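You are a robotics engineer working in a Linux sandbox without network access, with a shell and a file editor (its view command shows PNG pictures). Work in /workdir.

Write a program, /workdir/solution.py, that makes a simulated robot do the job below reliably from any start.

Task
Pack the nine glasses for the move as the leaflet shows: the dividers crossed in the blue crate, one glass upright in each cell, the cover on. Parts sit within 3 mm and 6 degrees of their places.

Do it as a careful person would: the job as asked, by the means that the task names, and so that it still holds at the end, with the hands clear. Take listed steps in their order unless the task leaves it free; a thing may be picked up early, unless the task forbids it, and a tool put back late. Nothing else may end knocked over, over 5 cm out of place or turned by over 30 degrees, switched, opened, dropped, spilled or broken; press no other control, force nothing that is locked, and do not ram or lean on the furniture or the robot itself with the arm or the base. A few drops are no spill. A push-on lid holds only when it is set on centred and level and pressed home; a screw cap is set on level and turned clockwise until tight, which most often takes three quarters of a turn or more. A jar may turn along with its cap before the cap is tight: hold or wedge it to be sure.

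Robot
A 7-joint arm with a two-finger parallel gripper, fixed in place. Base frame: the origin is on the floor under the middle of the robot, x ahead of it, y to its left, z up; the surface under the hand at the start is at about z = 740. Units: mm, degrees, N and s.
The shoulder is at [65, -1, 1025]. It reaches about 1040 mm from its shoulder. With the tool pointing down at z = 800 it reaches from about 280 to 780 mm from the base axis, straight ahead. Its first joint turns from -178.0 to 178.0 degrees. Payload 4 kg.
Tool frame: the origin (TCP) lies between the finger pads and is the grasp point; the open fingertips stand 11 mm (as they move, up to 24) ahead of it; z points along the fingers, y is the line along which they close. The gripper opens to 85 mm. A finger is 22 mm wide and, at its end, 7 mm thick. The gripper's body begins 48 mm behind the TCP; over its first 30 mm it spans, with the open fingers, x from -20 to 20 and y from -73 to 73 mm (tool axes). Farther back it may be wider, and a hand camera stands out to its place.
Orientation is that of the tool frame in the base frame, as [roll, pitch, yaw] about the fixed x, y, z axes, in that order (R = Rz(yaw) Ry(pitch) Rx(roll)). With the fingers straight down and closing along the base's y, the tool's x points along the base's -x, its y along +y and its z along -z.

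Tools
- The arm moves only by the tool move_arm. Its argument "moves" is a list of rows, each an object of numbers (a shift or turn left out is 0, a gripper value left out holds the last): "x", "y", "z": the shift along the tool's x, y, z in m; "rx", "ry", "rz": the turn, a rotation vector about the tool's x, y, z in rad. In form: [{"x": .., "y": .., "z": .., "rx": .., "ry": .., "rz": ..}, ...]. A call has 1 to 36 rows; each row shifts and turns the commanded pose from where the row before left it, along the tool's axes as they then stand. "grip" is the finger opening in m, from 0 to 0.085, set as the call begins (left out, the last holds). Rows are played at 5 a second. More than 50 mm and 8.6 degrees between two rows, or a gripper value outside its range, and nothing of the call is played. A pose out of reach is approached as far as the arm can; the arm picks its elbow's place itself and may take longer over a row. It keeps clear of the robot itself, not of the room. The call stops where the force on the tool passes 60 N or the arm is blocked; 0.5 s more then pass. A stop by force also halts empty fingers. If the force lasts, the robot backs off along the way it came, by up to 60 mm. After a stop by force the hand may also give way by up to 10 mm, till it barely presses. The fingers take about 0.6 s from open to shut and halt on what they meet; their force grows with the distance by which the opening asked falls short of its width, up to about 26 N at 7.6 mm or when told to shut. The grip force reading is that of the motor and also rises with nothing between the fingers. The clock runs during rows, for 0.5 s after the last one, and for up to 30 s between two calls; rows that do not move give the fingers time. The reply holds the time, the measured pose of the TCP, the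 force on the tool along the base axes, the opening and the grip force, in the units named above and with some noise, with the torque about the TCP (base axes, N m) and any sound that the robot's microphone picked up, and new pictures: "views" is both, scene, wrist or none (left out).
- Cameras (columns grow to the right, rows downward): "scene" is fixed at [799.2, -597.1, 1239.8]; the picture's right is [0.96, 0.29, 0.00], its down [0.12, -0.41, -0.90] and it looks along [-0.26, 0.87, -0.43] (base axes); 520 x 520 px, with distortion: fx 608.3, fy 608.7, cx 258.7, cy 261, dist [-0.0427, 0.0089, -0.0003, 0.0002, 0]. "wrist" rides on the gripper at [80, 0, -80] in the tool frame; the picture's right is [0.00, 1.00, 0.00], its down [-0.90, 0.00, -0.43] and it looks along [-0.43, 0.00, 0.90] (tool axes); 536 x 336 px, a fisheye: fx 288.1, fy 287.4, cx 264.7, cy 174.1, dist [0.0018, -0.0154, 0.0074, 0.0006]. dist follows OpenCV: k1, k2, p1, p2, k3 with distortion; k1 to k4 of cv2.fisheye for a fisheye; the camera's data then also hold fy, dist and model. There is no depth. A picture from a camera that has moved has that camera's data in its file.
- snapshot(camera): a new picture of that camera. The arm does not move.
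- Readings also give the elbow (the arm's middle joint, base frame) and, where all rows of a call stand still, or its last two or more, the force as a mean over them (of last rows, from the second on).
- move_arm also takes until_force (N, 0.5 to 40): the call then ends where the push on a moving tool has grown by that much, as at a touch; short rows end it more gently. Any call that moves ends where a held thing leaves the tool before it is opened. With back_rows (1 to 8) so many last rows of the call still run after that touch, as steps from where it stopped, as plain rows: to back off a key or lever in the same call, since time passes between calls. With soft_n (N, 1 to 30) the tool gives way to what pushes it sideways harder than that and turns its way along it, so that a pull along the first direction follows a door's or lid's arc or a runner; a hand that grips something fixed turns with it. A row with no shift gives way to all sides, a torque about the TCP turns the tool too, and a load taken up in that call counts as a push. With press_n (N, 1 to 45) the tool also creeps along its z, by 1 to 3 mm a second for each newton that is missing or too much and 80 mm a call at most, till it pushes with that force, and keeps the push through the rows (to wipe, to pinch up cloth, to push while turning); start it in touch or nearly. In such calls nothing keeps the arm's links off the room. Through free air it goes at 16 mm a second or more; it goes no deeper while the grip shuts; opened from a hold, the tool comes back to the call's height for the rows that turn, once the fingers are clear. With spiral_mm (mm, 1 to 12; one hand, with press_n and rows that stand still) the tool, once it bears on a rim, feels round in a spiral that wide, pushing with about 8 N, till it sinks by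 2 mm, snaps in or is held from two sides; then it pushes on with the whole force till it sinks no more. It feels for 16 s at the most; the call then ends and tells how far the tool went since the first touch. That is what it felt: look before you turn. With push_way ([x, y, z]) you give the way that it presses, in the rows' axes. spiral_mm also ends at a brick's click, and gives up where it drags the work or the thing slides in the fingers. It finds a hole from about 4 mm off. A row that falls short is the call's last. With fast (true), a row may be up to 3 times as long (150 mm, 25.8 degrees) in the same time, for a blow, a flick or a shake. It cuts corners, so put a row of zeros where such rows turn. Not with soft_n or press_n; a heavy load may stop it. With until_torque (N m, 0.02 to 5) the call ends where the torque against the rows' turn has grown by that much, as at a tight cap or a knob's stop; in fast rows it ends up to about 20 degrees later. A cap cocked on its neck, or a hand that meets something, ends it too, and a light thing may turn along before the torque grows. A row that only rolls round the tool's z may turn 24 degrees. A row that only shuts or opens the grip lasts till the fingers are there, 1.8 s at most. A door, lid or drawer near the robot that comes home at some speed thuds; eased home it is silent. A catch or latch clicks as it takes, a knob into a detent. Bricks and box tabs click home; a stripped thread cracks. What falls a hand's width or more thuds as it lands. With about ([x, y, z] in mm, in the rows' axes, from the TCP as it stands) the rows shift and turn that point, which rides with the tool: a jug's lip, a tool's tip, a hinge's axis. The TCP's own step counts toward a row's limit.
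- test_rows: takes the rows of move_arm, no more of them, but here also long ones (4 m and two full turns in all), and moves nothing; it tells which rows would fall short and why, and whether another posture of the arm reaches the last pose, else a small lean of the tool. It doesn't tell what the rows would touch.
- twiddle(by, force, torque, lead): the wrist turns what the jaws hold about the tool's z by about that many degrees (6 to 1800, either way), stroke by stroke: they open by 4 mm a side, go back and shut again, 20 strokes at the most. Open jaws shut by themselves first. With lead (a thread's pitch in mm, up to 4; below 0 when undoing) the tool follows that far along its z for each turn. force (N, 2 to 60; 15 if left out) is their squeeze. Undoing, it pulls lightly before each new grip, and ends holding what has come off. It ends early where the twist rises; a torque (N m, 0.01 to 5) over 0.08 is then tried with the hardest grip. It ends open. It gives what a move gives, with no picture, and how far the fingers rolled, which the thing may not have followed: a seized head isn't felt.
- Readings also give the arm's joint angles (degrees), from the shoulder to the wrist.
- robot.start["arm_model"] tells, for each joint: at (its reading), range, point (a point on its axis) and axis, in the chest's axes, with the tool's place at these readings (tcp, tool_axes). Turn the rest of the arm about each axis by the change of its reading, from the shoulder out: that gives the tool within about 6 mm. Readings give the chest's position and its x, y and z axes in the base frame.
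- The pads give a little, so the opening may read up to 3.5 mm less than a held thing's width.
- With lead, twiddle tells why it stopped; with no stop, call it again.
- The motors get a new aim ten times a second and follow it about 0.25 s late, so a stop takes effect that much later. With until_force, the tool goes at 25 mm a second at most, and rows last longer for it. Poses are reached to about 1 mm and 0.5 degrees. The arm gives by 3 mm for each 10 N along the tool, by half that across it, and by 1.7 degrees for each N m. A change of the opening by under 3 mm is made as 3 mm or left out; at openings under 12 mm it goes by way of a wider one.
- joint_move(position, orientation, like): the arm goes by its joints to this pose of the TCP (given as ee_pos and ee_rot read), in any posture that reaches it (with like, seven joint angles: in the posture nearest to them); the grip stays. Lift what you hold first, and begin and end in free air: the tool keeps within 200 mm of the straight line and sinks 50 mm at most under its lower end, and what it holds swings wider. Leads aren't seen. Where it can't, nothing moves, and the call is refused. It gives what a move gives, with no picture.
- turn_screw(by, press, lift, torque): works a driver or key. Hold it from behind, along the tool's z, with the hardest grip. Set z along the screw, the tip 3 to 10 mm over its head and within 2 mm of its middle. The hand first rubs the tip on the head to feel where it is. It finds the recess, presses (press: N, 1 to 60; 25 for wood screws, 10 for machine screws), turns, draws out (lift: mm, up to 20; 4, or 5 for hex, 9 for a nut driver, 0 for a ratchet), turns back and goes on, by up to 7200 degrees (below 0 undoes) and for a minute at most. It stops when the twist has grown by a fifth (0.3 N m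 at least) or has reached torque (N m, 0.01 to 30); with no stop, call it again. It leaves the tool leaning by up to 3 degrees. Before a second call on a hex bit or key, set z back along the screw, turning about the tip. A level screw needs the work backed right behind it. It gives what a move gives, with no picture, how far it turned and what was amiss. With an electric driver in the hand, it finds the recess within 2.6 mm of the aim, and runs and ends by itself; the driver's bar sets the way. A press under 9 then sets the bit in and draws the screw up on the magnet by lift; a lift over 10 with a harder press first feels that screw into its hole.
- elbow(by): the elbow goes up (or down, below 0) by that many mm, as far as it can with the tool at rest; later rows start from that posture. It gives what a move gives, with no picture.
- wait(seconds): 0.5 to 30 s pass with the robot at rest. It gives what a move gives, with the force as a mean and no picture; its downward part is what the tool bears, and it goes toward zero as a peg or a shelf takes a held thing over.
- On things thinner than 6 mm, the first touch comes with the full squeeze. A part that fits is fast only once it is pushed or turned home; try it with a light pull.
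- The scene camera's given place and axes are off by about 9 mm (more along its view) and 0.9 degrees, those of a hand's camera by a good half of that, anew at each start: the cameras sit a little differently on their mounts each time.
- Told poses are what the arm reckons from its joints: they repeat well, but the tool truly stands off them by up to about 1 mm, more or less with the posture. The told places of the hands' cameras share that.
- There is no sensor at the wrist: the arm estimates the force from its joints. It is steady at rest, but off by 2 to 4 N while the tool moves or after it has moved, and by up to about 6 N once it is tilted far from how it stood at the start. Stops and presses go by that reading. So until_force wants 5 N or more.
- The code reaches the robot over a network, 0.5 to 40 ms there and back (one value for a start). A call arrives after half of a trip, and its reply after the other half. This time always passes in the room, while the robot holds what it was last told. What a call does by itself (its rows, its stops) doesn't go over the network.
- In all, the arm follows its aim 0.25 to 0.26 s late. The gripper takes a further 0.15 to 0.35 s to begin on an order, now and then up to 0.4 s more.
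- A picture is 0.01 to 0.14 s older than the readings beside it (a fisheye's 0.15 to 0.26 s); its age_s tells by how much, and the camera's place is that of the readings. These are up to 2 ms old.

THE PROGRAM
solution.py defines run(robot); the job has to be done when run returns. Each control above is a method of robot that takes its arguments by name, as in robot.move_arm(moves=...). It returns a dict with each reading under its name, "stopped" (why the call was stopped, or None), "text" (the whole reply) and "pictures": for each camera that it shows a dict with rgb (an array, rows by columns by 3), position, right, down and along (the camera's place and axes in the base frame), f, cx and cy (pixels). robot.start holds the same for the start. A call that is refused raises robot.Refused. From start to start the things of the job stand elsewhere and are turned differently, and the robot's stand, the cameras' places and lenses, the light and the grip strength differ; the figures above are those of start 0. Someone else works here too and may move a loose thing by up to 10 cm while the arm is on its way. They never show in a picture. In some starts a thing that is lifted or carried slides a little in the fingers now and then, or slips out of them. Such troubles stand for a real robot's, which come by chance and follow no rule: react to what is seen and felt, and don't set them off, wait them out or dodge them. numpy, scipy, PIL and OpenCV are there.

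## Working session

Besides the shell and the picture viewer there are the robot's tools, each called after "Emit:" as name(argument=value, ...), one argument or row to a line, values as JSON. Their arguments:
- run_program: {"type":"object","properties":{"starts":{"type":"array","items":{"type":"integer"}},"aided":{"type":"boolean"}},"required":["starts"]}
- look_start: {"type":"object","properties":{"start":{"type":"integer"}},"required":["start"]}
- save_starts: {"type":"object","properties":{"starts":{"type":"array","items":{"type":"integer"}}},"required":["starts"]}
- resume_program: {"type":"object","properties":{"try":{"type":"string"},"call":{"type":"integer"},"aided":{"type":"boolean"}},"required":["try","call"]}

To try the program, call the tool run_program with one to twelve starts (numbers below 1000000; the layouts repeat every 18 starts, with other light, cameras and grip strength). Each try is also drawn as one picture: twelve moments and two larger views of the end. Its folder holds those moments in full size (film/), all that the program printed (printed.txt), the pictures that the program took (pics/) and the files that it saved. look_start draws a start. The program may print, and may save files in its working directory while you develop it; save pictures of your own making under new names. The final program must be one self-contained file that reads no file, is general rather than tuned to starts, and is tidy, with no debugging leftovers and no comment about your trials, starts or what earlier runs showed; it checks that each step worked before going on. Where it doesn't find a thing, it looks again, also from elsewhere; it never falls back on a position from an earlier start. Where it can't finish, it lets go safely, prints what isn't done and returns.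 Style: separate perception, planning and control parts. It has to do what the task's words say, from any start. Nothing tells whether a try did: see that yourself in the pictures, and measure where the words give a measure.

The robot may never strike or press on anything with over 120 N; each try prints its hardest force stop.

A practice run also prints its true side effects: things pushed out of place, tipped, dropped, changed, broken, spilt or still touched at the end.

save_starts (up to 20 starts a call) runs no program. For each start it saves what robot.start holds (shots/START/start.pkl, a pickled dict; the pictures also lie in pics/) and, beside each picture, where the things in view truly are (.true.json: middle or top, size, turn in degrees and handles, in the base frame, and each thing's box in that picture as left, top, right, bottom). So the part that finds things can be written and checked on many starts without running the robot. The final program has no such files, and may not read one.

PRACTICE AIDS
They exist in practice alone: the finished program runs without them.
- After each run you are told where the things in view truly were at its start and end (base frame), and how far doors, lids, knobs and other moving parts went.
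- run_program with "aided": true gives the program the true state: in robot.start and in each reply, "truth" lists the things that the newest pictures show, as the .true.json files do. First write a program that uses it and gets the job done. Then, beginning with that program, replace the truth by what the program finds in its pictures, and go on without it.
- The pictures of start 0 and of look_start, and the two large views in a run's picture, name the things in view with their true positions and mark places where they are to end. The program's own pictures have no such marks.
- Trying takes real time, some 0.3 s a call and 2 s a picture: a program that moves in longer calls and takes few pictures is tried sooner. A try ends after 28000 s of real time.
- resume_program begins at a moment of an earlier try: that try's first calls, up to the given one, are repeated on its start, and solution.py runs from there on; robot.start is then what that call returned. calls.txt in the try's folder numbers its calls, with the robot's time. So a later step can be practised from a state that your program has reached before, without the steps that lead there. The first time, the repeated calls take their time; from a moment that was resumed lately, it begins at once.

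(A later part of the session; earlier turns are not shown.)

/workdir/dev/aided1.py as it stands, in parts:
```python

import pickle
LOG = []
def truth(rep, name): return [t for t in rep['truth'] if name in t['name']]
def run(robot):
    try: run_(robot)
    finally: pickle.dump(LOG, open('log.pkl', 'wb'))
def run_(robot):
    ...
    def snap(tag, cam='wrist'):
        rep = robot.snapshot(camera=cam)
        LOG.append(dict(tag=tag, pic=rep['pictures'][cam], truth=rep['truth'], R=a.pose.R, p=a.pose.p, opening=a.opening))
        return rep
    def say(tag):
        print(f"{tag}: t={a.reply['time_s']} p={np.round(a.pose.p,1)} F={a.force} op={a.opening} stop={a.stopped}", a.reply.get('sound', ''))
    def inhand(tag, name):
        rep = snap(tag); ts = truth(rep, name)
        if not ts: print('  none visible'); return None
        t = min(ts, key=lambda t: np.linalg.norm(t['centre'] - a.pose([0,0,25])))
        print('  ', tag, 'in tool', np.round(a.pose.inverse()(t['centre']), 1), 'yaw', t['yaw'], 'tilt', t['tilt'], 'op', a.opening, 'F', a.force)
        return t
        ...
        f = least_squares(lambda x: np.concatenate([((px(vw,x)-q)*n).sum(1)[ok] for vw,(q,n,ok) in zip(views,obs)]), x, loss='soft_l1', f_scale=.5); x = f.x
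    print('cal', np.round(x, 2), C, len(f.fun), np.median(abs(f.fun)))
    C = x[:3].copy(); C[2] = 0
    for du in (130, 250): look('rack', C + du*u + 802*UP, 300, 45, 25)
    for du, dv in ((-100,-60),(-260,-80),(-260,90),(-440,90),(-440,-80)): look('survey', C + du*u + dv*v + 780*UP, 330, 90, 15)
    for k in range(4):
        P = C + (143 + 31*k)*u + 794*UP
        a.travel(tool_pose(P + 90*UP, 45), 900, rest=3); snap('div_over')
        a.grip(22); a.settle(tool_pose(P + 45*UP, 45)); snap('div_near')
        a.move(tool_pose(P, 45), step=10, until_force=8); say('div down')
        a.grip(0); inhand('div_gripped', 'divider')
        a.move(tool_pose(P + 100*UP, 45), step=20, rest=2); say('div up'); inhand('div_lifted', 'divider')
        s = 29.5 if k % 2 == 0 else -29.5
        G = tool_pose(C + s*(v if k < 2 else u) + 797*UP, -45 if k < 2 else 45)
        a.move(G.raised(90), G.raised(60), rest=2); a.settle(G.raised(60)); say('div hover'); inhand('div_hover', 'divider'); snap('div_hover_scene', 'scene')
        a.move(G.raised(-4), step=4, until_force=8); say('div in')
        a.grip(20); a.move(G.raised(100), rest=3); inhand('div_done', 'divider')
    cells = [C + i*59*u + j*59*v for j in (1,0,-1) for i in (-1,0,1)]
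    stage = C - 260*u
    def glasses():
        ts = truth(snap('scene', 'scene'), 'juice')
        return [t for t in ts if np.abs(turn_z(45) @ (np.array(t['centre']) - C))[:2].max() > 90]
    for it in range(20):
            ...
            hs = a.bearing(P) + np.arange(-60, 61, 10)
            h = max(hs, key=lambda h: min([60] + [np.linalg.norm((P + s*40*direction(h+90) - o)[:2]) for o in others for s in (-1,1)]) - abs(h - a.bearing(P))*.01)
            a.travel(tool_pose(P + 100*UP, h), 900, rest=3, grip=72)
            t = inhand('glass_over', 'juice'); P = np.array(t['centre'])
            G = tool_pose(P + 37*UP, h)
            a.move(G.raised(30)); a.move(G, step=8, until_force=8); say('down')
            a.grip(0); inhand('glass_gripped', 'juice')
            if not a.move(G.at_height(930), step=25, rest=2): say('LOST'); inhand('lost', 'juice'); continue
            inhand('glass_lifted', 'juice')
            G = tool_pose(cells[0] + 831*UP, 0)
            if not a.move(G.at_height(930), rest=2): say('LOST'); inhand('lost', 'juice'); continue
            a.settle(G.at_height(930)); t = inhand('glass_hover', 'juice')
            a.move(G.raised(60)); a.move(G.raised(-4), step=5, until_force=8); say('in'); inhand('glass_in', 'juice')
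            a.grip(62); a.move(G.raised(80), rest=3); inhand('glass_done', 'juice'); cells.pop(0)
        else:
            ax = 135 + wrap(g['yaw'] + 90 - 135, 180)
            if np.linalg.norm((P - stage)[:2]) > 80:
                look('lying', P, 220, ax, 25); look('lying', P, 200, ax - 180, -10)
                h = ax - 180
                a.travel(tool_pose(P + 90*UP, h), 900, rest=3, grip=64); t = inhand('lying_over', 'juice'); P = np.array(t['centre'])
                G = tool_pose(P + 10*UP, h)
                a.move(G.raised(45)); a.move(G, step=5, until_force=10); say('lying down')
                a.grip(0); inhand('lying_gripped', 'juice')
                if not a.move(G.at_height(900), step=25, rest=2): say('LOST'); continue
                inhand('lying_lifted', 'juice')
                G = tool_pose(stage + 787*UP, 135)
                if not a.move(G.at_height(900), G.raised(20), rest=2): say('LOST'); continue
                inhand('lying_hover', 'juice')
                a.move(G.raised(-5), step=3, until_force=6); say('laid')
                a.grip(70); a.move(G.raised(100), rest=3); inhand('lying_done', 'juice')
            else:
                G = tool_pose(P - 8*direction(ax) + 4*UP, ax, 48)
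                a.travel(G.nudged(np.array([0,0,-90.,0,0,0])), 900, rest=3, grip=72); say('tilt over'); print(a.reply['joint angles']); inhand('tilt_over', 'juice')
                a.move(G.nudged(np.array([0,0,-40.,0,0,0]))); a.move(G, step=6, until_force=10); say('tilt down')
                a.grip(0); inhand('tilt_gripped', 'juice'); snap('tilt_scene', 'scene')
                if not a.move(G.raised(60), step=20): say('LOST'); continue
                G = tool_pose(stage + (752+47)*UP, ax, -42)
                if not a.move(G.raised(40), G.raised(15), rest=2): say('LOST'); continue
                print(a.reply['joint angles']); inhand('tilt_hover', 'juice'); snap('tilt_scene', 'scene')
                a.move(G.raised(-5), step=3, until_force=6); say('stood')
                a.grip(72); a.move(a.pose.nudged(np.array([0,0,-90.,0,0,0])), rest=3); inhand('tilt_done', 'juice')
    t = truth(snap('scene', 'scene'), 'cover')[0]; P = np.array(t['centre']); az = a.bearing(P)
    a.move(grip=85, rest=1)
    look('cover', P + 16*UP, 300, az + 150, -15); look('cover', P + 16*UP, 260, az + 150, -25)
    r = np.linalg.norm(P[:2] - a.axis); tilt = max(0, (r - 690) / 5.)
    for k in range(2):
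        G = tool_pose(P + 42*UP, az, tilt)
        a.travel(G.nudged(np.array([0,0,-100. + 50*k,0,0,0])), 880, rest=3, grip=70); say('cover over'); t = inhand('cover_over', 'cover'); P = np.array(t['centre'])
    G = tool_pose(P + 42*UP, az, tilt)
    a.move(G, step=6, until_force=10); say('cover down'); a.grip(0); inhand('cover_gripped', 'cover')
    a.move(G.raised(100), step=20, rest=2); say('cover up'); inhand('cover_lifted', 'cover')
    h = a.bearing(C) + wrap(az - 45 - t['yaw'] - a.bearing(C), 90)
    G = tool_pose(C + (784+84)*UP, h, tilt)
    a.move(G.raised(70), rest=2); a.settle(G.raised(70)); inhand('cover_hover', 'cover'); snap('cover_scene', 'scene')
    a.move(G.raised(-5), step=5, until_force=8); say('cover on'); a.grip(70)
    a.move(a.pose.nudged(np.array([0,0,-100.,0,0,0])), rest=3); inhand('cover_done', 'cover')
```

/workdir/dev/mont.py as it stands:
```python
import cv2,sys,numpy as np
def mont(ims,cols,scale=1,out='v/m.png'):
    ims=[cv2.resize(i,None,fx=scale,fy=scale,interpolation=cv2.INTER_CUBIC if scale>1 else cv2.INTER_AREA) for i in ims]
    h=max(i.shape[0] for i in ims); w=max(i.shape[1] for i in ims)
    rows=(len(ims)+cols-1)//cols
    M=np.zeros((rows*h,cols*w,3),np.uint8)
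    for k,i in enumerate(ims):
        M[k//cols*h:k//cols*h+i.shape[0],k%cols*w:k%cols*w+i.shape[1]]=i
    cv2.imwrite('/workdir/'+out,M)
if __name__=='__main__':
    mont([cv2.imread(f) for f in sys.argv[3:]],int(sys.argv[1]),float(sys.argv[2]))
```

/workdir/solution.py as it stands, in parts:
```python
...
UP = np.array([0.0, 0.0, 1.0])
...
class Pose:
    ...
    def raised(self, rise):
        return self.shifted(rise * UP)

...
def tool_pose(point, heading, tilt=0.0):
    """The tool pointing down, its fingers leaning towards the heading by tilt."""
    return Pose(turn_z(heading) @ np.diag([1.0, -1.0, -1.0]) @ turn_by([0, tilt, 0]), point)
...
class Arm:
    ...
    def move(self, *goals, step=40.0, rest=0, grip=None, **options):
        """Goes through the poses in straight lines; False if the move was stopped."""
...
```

View /workdir/runs/005_start2/film.png

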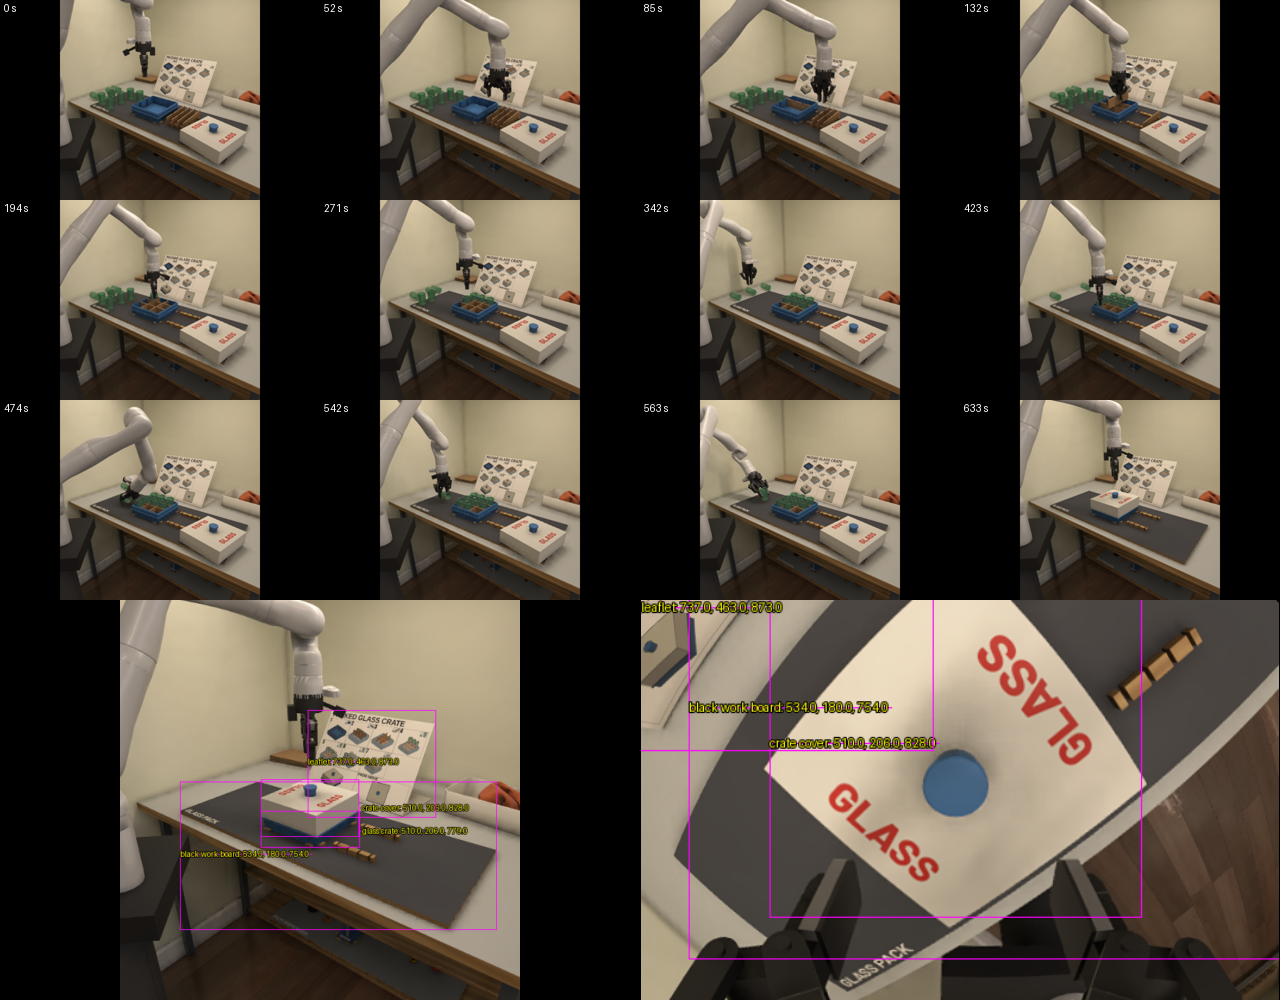

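```bash
cd /workdir
python - <<'EOF'
s=open('dev/aided1.py').read()
s=s.replace("""    def say(tag):
        print(""","""    def say(tag):
        if tag=='LOST':
            print(a.reply['text']); robot.wait(seconds=2); print([(t['name'],t['centre'],t['yaw'],t['tilt']) for t in snap('lost_scene','scene')['truth']])
        print(""")
s=s.replace("""        a.move(tool_pose(P + 100*UP, 45), step=20, rest=2); say('div up'); inhand('div_lifted', 'divider')""","""        if not a.move(tool_pose(P + 100*UP, 45), step=20, rest=2): say('LOST'); inhand('lost','divider'); continue
        print('live?', [t['centre'] for t in truth(a.reply,'divider')])""")
s=s.replace("a.move(G.raised(90), G.raised(60), rest=2); a.settle","""
        if not a.move(G.raised(90), G.raised(60), rest=2): say('LOST'); inhand('lost','divider'); continue
        a.settle""")
s=s.replace("; snap('div_hover_scene', 'scene')","").replace("; snap('div_near')","")
s=s.replace("            inhand('glass_lifted', 'juice')\n","").replace("; inhand('glass_in', 'juice')","").replace("                inhand('lying_lifted', 'juice')\n","").replace("; snap('tilt_scene', 'scene')","")
s=s.replace("a.move(G.raised(100), step=20, rest=2); say('cover up')","say('cover up' if a.move(G.raised(100), step=20, rest=2) else 'LOST')")
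s=s.replace("a.move(G.raised(70), rest=2); a.settle","say('cover there' if a.move(G.raised(70), rest=2) else 'LOST'); a.settle")
s=s.replace("import pickle\n","import pickle\nnp.set_printoptions(suppress=True)\n")
s=s.replace("        print('  ', tag,","        print('  ', tag,")
s=s.replace("def run(robot):\n    try: run_(robot)\n    finally: pickle.dump(LOG, open('log.pkl', 'wb'))","OUT=[]\ndef print(*a): OUT.append(' '.join(map(str,a)))\ndef run(robot):\n    try: run_(robot)\n    finally: pickle.dump(LOG, open('log.pkl', 'wb')); open('out.txt','w').write('\\n'.join(OUT))")
open('dev/aided1.py','w').write(s)
EOF
cat dev/parts/{head,geom,camera,control}.py dev/aided1.py > solution.py; python -c "import solution"
```

```text
(no output)
```

Emit:
run_program(
  starts=[11,12,3,8],
  aided=true,
)

```text
start 11: the program ran to its end; ended at 488 s after 359 calls; force stops 0; side effects: none; picture: runs/006_start11/film.png
truly, at the start (base frame, mm): card divider middle [681.0, 175.0, 777.0], turned 45.0 degrees; card divider middle [703.0, 153.0, 777.0], turned 45.0 degrees; card divider middle [725.0, 131.0, 777.0], turned 45.0 degrees; card divider middle [747.0, 109.0, 777.0], turned 45.0 degrees; juice glass middle [250.0, 409.0, 791.0], turned 51.0 degrees; juice glass middle [326.0, 508.0, 791.0], turned 122.0 degrees; juice glass middle [380.0, 550.0, 791.0], turned -45.0 degrees; juice glass middle [321.0, 372.0, 791.0], turned -45.0 degrees; juice glass middle [380.0, 431.0, 791.0], turned -45.0 degrees; juice glass middle [440.0, 491.0, 791.0], turned -45.0 degrees; juice glass middle [164.0, 528.0, 764.0], turned -128.0 degrees; juice glass middle [516.0, 105.0, 791.0], turned 116.0 degrees; juice glass middle [295.0, 586.0, 779.0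], turned 145.0 degrees; crate cover middle [837.0, -42.0, 794.0], turned -144.0 degrees; glass crate middle [580.0, 276.0, 779.0], turned -45.0 degrees; black work board middle [605.0, 251.0, 754.0], turned -45.0 degrees
truly, at the end (base frame, mm): card divider middle [602.0, 296.0, 782.0], turned -45.0 degrees; card divider middle [559.0, 254.0, 782.0], turned -45.0 degrees; card divider middle [602.0, 254.0, 782.0], turned 45.0 degrees; card divider middle [559.0, 296.0, 782.0], turned 45.0 degrees; juice glass middle [495.0, 276.0, 796.0], turned -15.0 degrees; juice glass middle [623.0, 233.0, 796.0], turned 51.0 degrees; juice glass middle [582.0, 275.0, 796.0], turned -75.0 degrees; juice glass middle [538.0, 317.0, 796.0], turned -60.0 degrees; juice glass middle [624.0, 318.0, 796.0], turned -108.0 degrees; juice glass middle [662.0, 275.0, 796.0], turned -137.0 degrees; juice glass middle [579.0, 192.0, 796.0], turned 72.0 degrees; juice glass middle [580.0, 359.0, 796.0], turned 103.0 degrees; juice glass middle [539.0, 234.0, 796.0], turned 76.0 degrees; crate cover middle [837.0, -42.0, 794.0], turned -144.0 degrees; glass crate middle [580.0, 275.0, 779.0], turned -45.0 degrees; black work board middle [605.0, 251.0, 754.0], turned -45.0 degrees

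start 12: the program ran to its end; ended at 503 s after 372 calls; force stops 0; side effects: none; picture: runs/006_start12/film.png
truly, at the start (base frame, mm): card divider middle [646.0, 69.0, 777.0], turned 45.0 degrees; card divider middle [667.0, 47.0, 777.0], turned 45.0 degrees; card divider middle [689.0, 25.0, 777.0], turned 45.0 degrees; card divider middle [711.0, 3.0, 777.0], turned 45.0 degrees; juice glass middle [226.0, 325.0, 791.0], turned -45.0 degrees; juice glass middle [298.0, 357.0, 791.0], turned 134.0 degrees; juice glass middle [345.0, 444.0, 791.0], turned -45.0 degrees; juice glass middle [286.0, 266.0, 791.0], turned -45.0 degrees; juice glass middle [366.0, 311.0, 791.0], turned 91.0 degrees; juice glass middle [404.0, 385.0, 791.0], turned -45.0 degrees; juice glass middle [496.0, 15.0, 791.0], turned -140.0 degrees; juice glass middle [352.0, 161.0, 791.0], turned -137.0 degrees; juice glass middle [157.0, 462.0, 764.0], turned -168.0 degrees; crate cover middle [873.0, -108.0, 794.0], turned 48.0 degrees; glass crate middle [544.0, 170.0, 779.0], turned -45.0 degrees; black work board middle [569.0, 145.0, 754.0], turned -45.0 degrees
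truly, at the end (base frame, mm): card divider middle [566.0, 191.0, 782.0], turned -45.0 degrees; card divider middle [523.0, 149.0, 782.0], turned -45.0 degrees; card divider middle [565.0, 149.0, 782.0], turned 45.0 degrees; card divider middle [523.0, 191.0, 782.0], turned 45.0 degrees; juice glass middle [503.0, 129.0, 796.0], turned -108.0 degrees; juice glass middle [586.0, 128.0, 796.0], turned 77.0 degrees; juice glass middle [461.0, 170.0, 796.0], turned -103.0 degrees; juice glass middle [544.0, 171.0, 796.0], turned -135.0 degrees; juice glass middle [629.0, 170.0, 796.0], turned 75.0 degrees; juice glass middle [503.0, 212.0, 796.0], turned -135.0 degrees; juice glass middle [545.0, 254.0, 796.0], turned -142.0 degrees; juice glass middle [587.0, 212.0, 796.0], turned -165.0 degrees; juice glass middle [544.0, 87.0, 796.0], turned -94.0 degrees; crate cover middle [873.0, -108.0, 794.0], turned 48.0 degrees; glass crate middle [545.0, 170.0, 779.0], turned -45.0 degrees; black work board middle [569.0, 145.0, 754.0], turned -45.0 degrees

start 3: the program ran to its end; ended at 400 s after 317 calls; force stops 0; side effects: none; picture: runs/006_start3/film.png
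truly, at the start (base frame, mm): card divider middle [646.0, 69.0, 777.0], turned 45.0 degrees; card divider middle [667.0, 47.0, 777.0], turned 45.0 degrees; card divider middle [689.0, 25.0, 777.0], turned 45.0 degrees; card divider middle [711.0, 3.0, 777.0], turned 45.0 degrees; juice glass middle [238.0, 323.0, 791.0], turned -152.0 degrees; juice glass middle [282.0, 407.0, 791.0], turned -135.0 degrees; juice glass middle [345.0, 444.0, 791.0], turned -45.0 degrees; juice glass middle [286.0, 266.0, 791.0], turned -45.0 degrees; juice glass middle [345.0, 325.0, 791.0], turned -45.0 degrees; juice glass middle [404.0, 385.0, 791.0], turned -45.0 degrees; juice glass middle [489.0, 18.0, 791.0], turned 60.0 degrees; juice glass middle [396.0, 250.0, 791.0], turned 143.0 degrees; juice glass middle [464.0, 325.0, 791.0], turned -45.0 degrees; crate cover middle [811.0, -135.0, 794.0], turned -176.0 degrees
truly, at the end (base frame, mm): card divider middle [587.0, 129.0, 801.0], turned 22.0 degrees; card divider middle [527.0, 112.0, 789.0], turned -43.0 degrees; card divider middle [608.0, 150.0, 844.0], turned 26.0 degrees; card divider middle [509.0, 140.0, 796.0], turned 35.0 degrees; juice glass middle [568.0, 120.0, 826.0], turned -155.0 degrees; juice glass middle [538.0, 82.0, 846.0], turned 155.0 degrees; juice glass middle [458.0, 168.0, 801.0], turned -53.0 degrees; juice glass middle [528.0, 170.0, 808.0], turned -84.0 degrees; juice glass middle [504.0, 220.0, 796.0], turned 0.0 degrees; juice glass middle [409.0, 421.0, 776.0], turned 112.0 degrees; juice glass middle [545.0, 262.0, 796.0], turned 60.0 degrees; juice glass middle [568.0, 212.0, 784.0], turned 95.0 degrees; juice glass middle [698.0, 36.0, 776.0], turned 8.0 degrees; crate cover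 middle [811.0, -135.0, 794.0], turned -176.0 degrees; glass crate middle [545.0, 170.0, 779.0], turned -45.0 degrees; black work board middle [569.0, 145.0, 754.0], turned -45.0 degrees

start 8: the program ran to its end; ended at 400 s after 317 calls; force stops 0; side effects: none; picture: runs/006_start8/film.png
truly, at the start (base frame, mm): card divider middle [610.0, 104.0, 777.0], turned 45.0 degrees; card divider middle [632.0, 82.0, 777.0], turned 45.0 degrees; card divider middle [654.0, 60.0, 777.0], turned 45.0 degrees; card divider middle [676.0, 38.0, 777.0], turned 45.0 degrees; juice glass middle [127.0, 371.0, 791.0], turned 126.0 degrees; juice glass middle [250.0, 420.0, 791.0], turned -45.0 degrees; juice glass middle [315.0, 563.0, 791.0], turned 35.0 degrees; juice glass middle [239.0, 283.0, 791.0], turned -117.0 degrees; juice glass middle [317.0, 372.0, 791.0], turned 56.0 degrees; juice glass middle [369.0, 420.0, 791.0], turned -45.0 degrees; juice glass middle [391.0, 301.0, 791.0], turned 43.0 degrees; juice glass middle [436.0, 42.0, 791.0], turned 3.0 degrees; crate cover middle [762.0, -145.0, 794.0], turned -9.0 degrees
truly, at the end (base frame, mm): card divider middle [466.0, 261.0, 819.0], turned -44.0 degrees; juice glass middle [127.0, 370.0, 791.0], turned 126.0 degrees; juice glass middle [250.0, 420.0, 791.0], turned -45.0 degrees; juice glass middle [315.0, 563.0, 791.0], turned 35.0 degrees; juice glass middle [239.0, 283.0, 791.0], turned -117.0 degrees; juice glass middle [790.0, 214.0, 779.0], turned 126.0 degrees; juice glass middle [306.0, 286.0, 776.0], turned 54.0 degrees; juice glass middle [192.0, 564.0, 764.0], turned 45.0 degrees; crate cover middle [509.0, 205.0, 849.0], turned 56.0 degrees; glass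 crate middle [509.0, 205.0, 779.0], turned -44.0 degrees; black work board middle [534.0, 180.0, 754.0], turned -45.0 degrees; leaflet middle [760.0, 406.0, 873.0], turned -42.0 degrees
```

```bash
cd /workdir; f(){ sed 's/stop=stopped in row/STOP/; s/: the force on the tool changed.*//; s/F=\[[^]]*\]//; s/F \[.*//; s/stop=None//' $1 | cut -c1-170; }; for s in 3 8; do echo == $s; f runs/006_start$s/out.txt | head -24 | grep -v "^div up\|^div hover"; done; for s in 11 12; do echo == $s;  f runs/006_start$s/out.txt | grep  "cal\|cover\|LOST"; done
```

```text
== 3
cal [545.   167.69 803.36 -44.88  -4.25  -2.62 -11.7   -0.73   0.37   0.75] [544. 170. 805.] 972 0.4792705989914361
div down: t=61.8 p=[645.5  66.9 793.6]  op=21.6  
   div_gripped in tool [ 1.  -0.  16.7] yaw 45.0 tilt 0 op 4.0 
live? [[648.0, 68.0, 877.0], [668.0, 47.0, 777.0], [689.0, 25.0, 777.0], [711.0, 3.0, 777.0]]
   div_hover in tool [ 1.6  0.4 16.9] yaw -45.0 tilt 0 op 4.0 
div in: t=76.0 p=[564.7 190.9 828.8]  op=4.0 STOP 10
   div_done in tool [-1.1 -0.3 83.3] yaw -45.0 tilt 12 op 20.0 
div down: t=92.1 p=[667.9  44.8 794.2]  op=22.8  
   div_gripped in tool [ 1.5 -0.8 17. ] yaw 45.0 tilt 0 op 4.0 
live? [[565.0, 190.0, 813.0], [670.0, 45.0, 877.0], [689.0, 25.0, 777.0], [711.0, 3.0, 777.0]]
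   div_hover in tool [ 1.5  0.2 16.8] yaw -45.0 tilt 0 op 4.0 
div in: t=105.8 p=[523.8 147.9 839.1]  op=4.0 STOP 7
   div_done in tool [ 2.  -0.2 90.8] yaw -45.0 tilt 18 op 20.0 
div down: t=122.3 p=[689.3  22.9 793.2]  op=22.8  
   div_gripped in tool [ 1.2 -0.2 17.5] yaw 45.0 tilt 180 op 4.0 
live? [[565.0, 190.0, 812.0], [525.0, 145.0, 806.0], [691.0, 25.0, 876.0], [711.0, 3.0, 777.0]]
   div_hover in tool [ 1.5 -0.  17. ] yaw 45.0 tilt 180 op 4.0 
div in: t=133.3 p=[565.7 148.8 858.3]  op=4.0 STOP 3
   div_done in tool [ 1.1 -0.9 73.7] yaw 45.0 tilt 153 op 20.0 
div down: t=147.7 p=[711.3   0.2 794.5]  op=22.8  
   div_gripped in tool [ 2.4 -0.8 17.1] yaw 45.0 tilt 180 op 4.0 
== 8
cal [508.95 203.8  802.88 -44.85   3.37  -1.94  -8.6   -0.88  -0.19  -0.1 ] [509. 205. 805.] 979 0.28360044433886966
div down: t=62.0 p=[610.3 102.5 793.8]  op=22.0  
   div_gripped in tool [ 1.4  0.2 17.2] yaw 45.0 tilt 0 op 4.0 
live? [[611.0, 103.0, 877.0], [632.0, 82.0, 777.0], [654.0, 60.0, 777.0], [676.0, 38.0, 777.0]]
   div_hover in tool [ 1.1 -0.  16.6] yaw -45.0 tilt 0 op 4.0 
div in: t=76.2 p=[528.8 226.  830.1]  op=4.0 STOP 10
   div_done in tool [-1.3 -0.8 83.8] yaw -45.0 tilt 11 op 20.2 
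div down: t=92.3 p=[631.6  80.5 794.1]  op=22.7  
   div_gripped in tool [ 2.1  0.2 17.5] yaw 45.0 tilt 0 op 4.0 
live? [[529.0, 226.0, 813.0], [633.0, 81.0, 877.0], [654.0, 60.0, 777.0], [676.0, 38.0, 777.0]]
   div_hover in tool [ 2.7 -0.1 17.1] yaw -45.0 tilt 0 op 4.0 
div in: t=106.6 p=[487.1 184.2 827.9]  op=4.0 STOP 10
   div_done in tool [ 0.1  0.6 85.2] yaw -45.0 tilt 13 op 20.2 
div down: t=122.5 p=[653.1  58.7 792.9]  op=22.7  
   div_gripped in tool [ 1.4  0.5 16.8] yaw 45.0 tilt 179 op 4.0 
live? [[529.0, 226.0, 813.0], [488.0, 183.0, 812.0], [655.0, 59.0, 877.0], [676.0, 38.0, 777.0]]
   div_hover in tool [ 1.6 -0.1 15.9] yaw 45.0 tilt 180 op 4.0 
div in: t=133.9 p=[530.2 184.4 857.6]  op=4.0 STOP 3
   div_done in tool [ 1.7 -1.3 71.6] yaw 45.0 tilt 151 op 20.2 
div down: t=148.4 p=[675.3  36.7 794.2]  op=22.7  
   div_gripped in tool [ 1.4 -0.3 17.1] yaw 45.0 tilt 180 op 4.0 
== 11
cal [580.43 274.87 803.3  -45.13  -0.76  -2.76   0.26   0.17   0.01   0.5 ] [580. 276. 805.] 1038 0.2532530367154489
cover over: t=467.1 p=[771.6  -6.2 935.9]  op=70.5  
   cover_over in tool [-17.4  58.6 148.2] yaw -144.0 tilt 0 op 70.5 
cover over: t=468.1 p=[771.5  -8.1 933.5]  op=70.5  
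   cover_over in tool [-13.8  59.8 145.4] yaw -144.0 tilt 0 op 70.5 
cover down: t=469.1 p=[771.1  -9.  930.4]  op=70.5  
   cover_gripped in tool [-13.4  61.8 141.4] yaw -144.0 tilt 0 op 0.0 
cover up: t=472.9 p=[771.5  -9.7 929.8]  op=0.0  
   cover_lifted in tool [-10.1  62.3 140.7] yaw -144.0 tilt 0 op 0.0 
cover there: t=476.6 p=[580.1 274.6 938.8]  op=0.0  
   cover_hover in tool [171.2 340.3 204.1] yaw -144.0 tilt 0 op 0.0 
cover on: t=483.9 p=[580.9 274.7 862.2]  op=0.0  
   cover_done in tool [190.1 340.8 233.8] yaw -144.0 tilt 0 op 70.5 
== 12
cal [544.58 170.16 804.67 -45.     0.12   2.31   2.04  -0.19  -0.08   0.77] [544. 170. 805.] 1062 0.2488299027018017
LOST: t=282.6 p=[285.5 265.5 919.7]  op=3.1 STOP 6: the held thing left the tool; the commanded pose is now the measured one 
cover over: t=479.9 p=[801.5 -59.5 935.6]  op=70.5  
   cover_over in tool [-32.4  44.1 156.6] yaw 48.0 tilt 0 op 70.5 
cover over: t=481.2 p=[800.4 -61.2 933.3]  op=70.5  
   cover_over in tool [-32.5  46.8 153.7] yaw 48.0 tilt 0 op 70.5 
cover down: t=482.5 p=[799. -62. 931.]  op=70.5  
   cover_gripped in tool [-32.4  50.6 150.5] yaw 48.0 tilt 0 op 0.0 
cover up: t=486.4 p=[797.5 -63.1 928.9]  op=0.0  
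   cover_lifted in tool [-31.2  54.2 148.3] yaw 48.0 tilt 0 op 0.0 
cover there: t=491.1 p=[544.4 170.2 938.7]  op=0.0  
   cover_hover in tool [271.1 213.4 295.5] yaw 48.0 tilt 0 op 0.0 
cover on: t=498.4 p=[544.4 170.2 862.2]  op=0.0  
   cover_done in tool [308.1 210.1 325.1] yaw 48.0 tilt 0 op 70.5 
```

```bash
cd /workdir; f(){ sed 's/stop=stopped in row/STOP/; s/: the force on the tool changed.*//; s/F=\[[^]]*\]//; s/F \[.*//; s/stop=None//' $1 | cut -c1-170; }; grep -B20 -A1 "^LOST" runs/006_start12/out.txt | grep -v "^joint\|^chest\|^elbow" | tail -13| cut -c1-600; for s in 11 12 3 8; do echo == $s;  f runs/006_start$s/out.txt | grep  "_gripped\|_hover" | grep -v "div\|cover" | sed 's/ in tool//; s/glass_//; s/yaw [-0-9.]* //; s/ op.*//' | paste - - | tr -s ' '; done
python -c "
import cv2,sys,pickle,numpy as np
sys.path.insert(0,'dev')
from mont import mont
ims=[]
for s in (3,8,11):
    L=pickle.load(open(f'runs/006_start{s}/log.pkl','rb'))
    ims+=[L[k]['pic']['rgb'][...,::-1] for k in (1,2,3)]
mont(ims,3,0.9)
"
```

```text
down: t=278.6 p=[286.3 265.7 828.6] F=[-0.2  1.1 -0.5] op=72.3 stop=None 
   glass_gripped in tool [ 0.3 -0.3 37.6] yaw -45.0 tilt 0 op 47.6 F [-0.2  1.3 -0.6]
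time_s: 282.6
ee_pos: [285.5, 265.5, 919.7]
ee_rot: [179.9, 0.2, 89.8]
wrist_force: [-0.7, 0.3, -0.9]
wrist_torque: [-0.05, -0.05, -0.13]
opening: 3.1
grip_force: 2.9
stopped in row 6: the held thing left the tool; the commanded pose is now the measured one
[('card divider', [566.0, 191.0, 782.0], -45.0, 0), ('card divider', [523.0, 149.0, 782.0], -45.0, 0), ('card divider', [565.0, 149.0, 782.0], 45.0, 180), ('card divider', [523.0, 191.0, 782.0], 45.0, 180), ('juice glass', [226.0, 325.0, 791.0], -45.0, 0), ('juice glass', [298.0, 357.0, 791.0], 134.0, 0), ('juice glass', [345.0, 444.0, 791.0], -45.0, 0), ('juice glass', [288.0, 268.0, 791.0], -45.0, 0), ('juice glass', [629.0, 170.0, 796.0], 75.0, 0), ('juice glass', [503.0, 212.0, 796.0], -135.0, 0), ('juice glass', [545.0, 254.0, 796.0], -142.0, 0), ('juice glass', [587.0, 212.0, 796.0], -16
LOST: t=282.6 p=[285.5 265.5 919.7] F=[-0.7  0.3 -0.9] op=3.1 stop=stopped in row 6: the held thing left the tool; the commanded pose is now the measured one 
   lost in tool [  3.    2.3 128.7] yaw -45.0 tilt 0 op 3.1 F [-0.7  0.3 -0.9]
== 11
 gripped [ 0.2 -0.3 36.6] tilt 0	 hover [ 0.1 -0.1 36.9] tilt 1
 gripped [ 1.1 -0.5 36.7] tilt 0	 hover [ 0.8 0.3 36.1] tilt 0
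 gripped [-0.3 -0. 37.4] tilt 0	 hover [-0.1 -0.4 37.2] tilt 0
 gripped [-0.2 0.1 37.1] tilt 0	 hover [ 0.3 -0.1 37. ] tilt 0
 gripped [ 0.6 0.1 36. ] tilt 0	 hover [ 1.2 -0.5 35.6] tilt 0
 gripped [ 0.1 0.3 37.1] tilt 0	 hover [-0.6 -0.2 37.4] tilt 0
 gripped [-0.1 -0.1 37.8] tilt 0	 hover [-0.4 -0.6 37.3] tilt 0
 gripped [-0.2 -0.4 37.1] tilt 0	 hover [-0.3 -0.1 37. ] tilt 0
 lying_gripped [-1.4 -0. 9.3] tilt 89	 lying_hover [-0.8 0.3 10.1] tilt 89
 tilt_gripped [2.2 0.1 8.9] tilt 89	 tilt_hover [1.9 0.5 9.8] tilt 1
 gripped [-0.6 -0.4 37.6] tilt 0	 hover [-0.5 -0.1 37.9] tilt 0
== 12
 gripped [ 0.4 -0.1 37.2] tilt 0	 hover [-0.8 -0.4 37.5] tilt 0
 gripped [-0. 0.1 36.9] tilt 0	 hover [-0.3 0.2 37. ] tilt 0
 gripped [ 0.2 0.3 37. ] tilt 0	 hover [ 0.2 0.6 36.4] tilt 1
 gripped [ 0.1 0.2 36.1] tilt 0	 hover [ 0.3 -0.9 38.6] tilt 1
 gripped [ 0.3 -0.3 37.6] tilt 0	 gripped [-0. -0.2 36.7] tilt 0
 hover [-1. -0.3 36.3] tilt 0	 gripped [ 0.2 0.1 36.7] tilt 0
 hover [-0.1 0. 36.6] tilt 0	 gripped [-0.2 -0.2 36.7] tilt 0
 hover [-0.5 -0.3 36.6] tilt 0	 gripped [ 0.1 -0.5 36.3] tilt 0
 hover [ 0.2 -0.6 36.3] tilt 0	 lying_gripped [ 5.3 -0. 10.5] tilt 89
 lying_hover [ 5.5 -0.1 11.6] tilt 86	 tilt_gripped [ 0.7 -0.5 7.5] tilt 89
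 tilt_hover [ 0.2 -0.7 7.6] tilt 2	 gripped [-0.3 0.1 36.4] tilt 0
 hover [-0.3 -0.3 36.7] tilt 0	
== 3
 gripped [-0.2 0.4 37.6] tilt 1	 hover [-0.3 0.7 36.9] tilt 0
 gripped [ 0. -0.3 36.3] tilt 0	 hover [-0.3 0.2 36.5] tilt 0
 gripped [-0. -0.4 37.1] tilt 0	 hover [-0.5 -0.5 36.8] tilt 1
 gripped [-0.3 -0.2 37.2] tilt 0	 hover [-0.1 0.4 36.8] tilt 0
 gripped [-0.6 -0.7 36.5] tilt 0	 hover [-3.4 -6. 26. ] tilt 17
 gripped [-0.7 -0.2 37. ] tilt 0	 hover [-0.9 -0.2 36.7] tilt 0
 gripped [-0.1 -0.1 36.2] tilt 1	 hover [-0.2 0. 35.7] tilt 0
 gripped [ 0. -0.5 37.2] tilt 0	 hover [-0.5 -0.3 36.6] tilt 0
 gripped [-0.2 0.2 36.4] tilt 0	 hover [ 0.5 0.5 36.6] tilt 0
== 8
 gripped [-0.5 -0.3 36.5] tilt 0	 hover [-0.9 0.5 36.5] tilt 0
 gripped [ 0.3 0.3 37.4] tilt 1	 hover [ 0.3 0.9 37.6] tilt 0
 gripped [ 0.1 -0.1 36.9] tilt 0	 hover [-0.2 0.1 37.3] tilt 0
 gripped [ 0.5 0.2 35.8] tilt 0	 hover [ 0.6 0.6 35.7] tilt 0
 gripped [ 40.1 13.2 105.6] tilt 0	 hover [ 48.6 -43.4 134.5] tilt 0
 gripped [ 41.6 8.1 106.8] tilt 0	 hover [ 6.7 -87.6 133.6] tilt 0
 gripped [ 41.5 2.1 106.7] tilt 0	 hover [ 87.8 -88.4 134.1] tilt 0
 gripped [ 39.8 9.3 108. ] tilt 0	 hover [ 89.1 -89.3 133.8] tilt 0
 gripped [ 39.6 2.8 108.1] tilt 0	 hover [ 46.5 -128.4 135. ] tilt 0
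```

View /workdir/v/m.png

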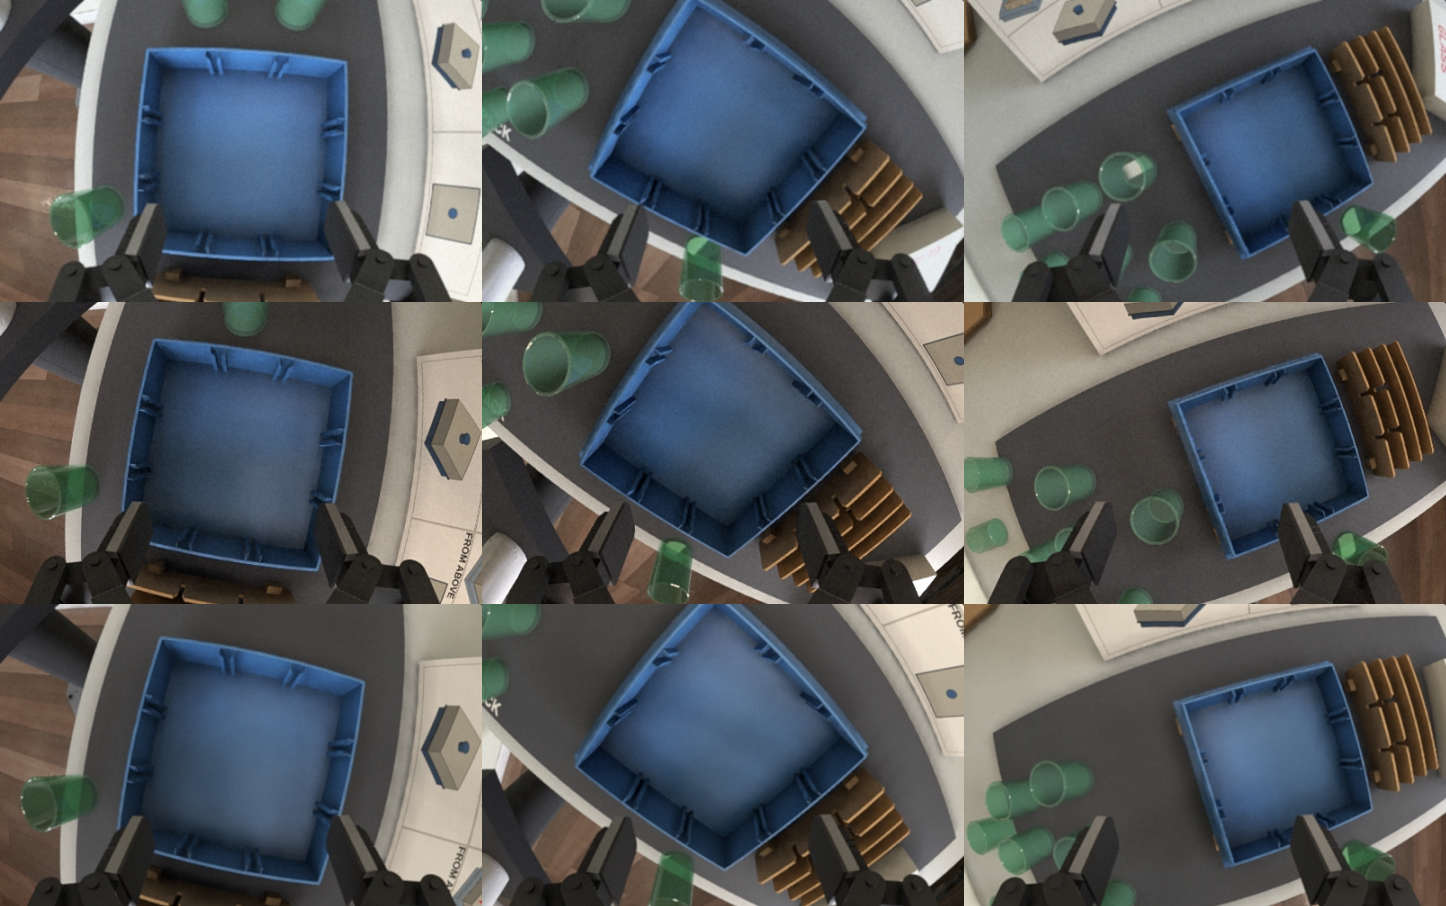

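```bash
cd /workdir
python -c "
import cv2,sys,pickle,numpy as np
sys.path.insert(0,'dev')
from mont import mont
ims=[]
L=pickle.load(open(f'runs/006_start12/log.pkl','rb'));L2=pickle.load(open(f'runs/006_start11/log.pkl','rb'))
g=lambda L,t,k:[l for l in L if l['tag']==t][k]['pic']['rgb'][...,::-1]
mont([g(L,'div_over',0),g(L,'div_gripped',0),g(L,'div_hover',0),g(L2,'div_hover',3),g(L2,'div_done',3),g(L2,'glass_over',2),g(L2,'glass_gripped',2),g(L2,'glass_hover',4),g(L,'glass_hover',7),g(L,'glass_done',7),g(L,'lying_hover',0),g(L,'tilt_hover',0)],3,1)
"
```

```text
(no output)
```

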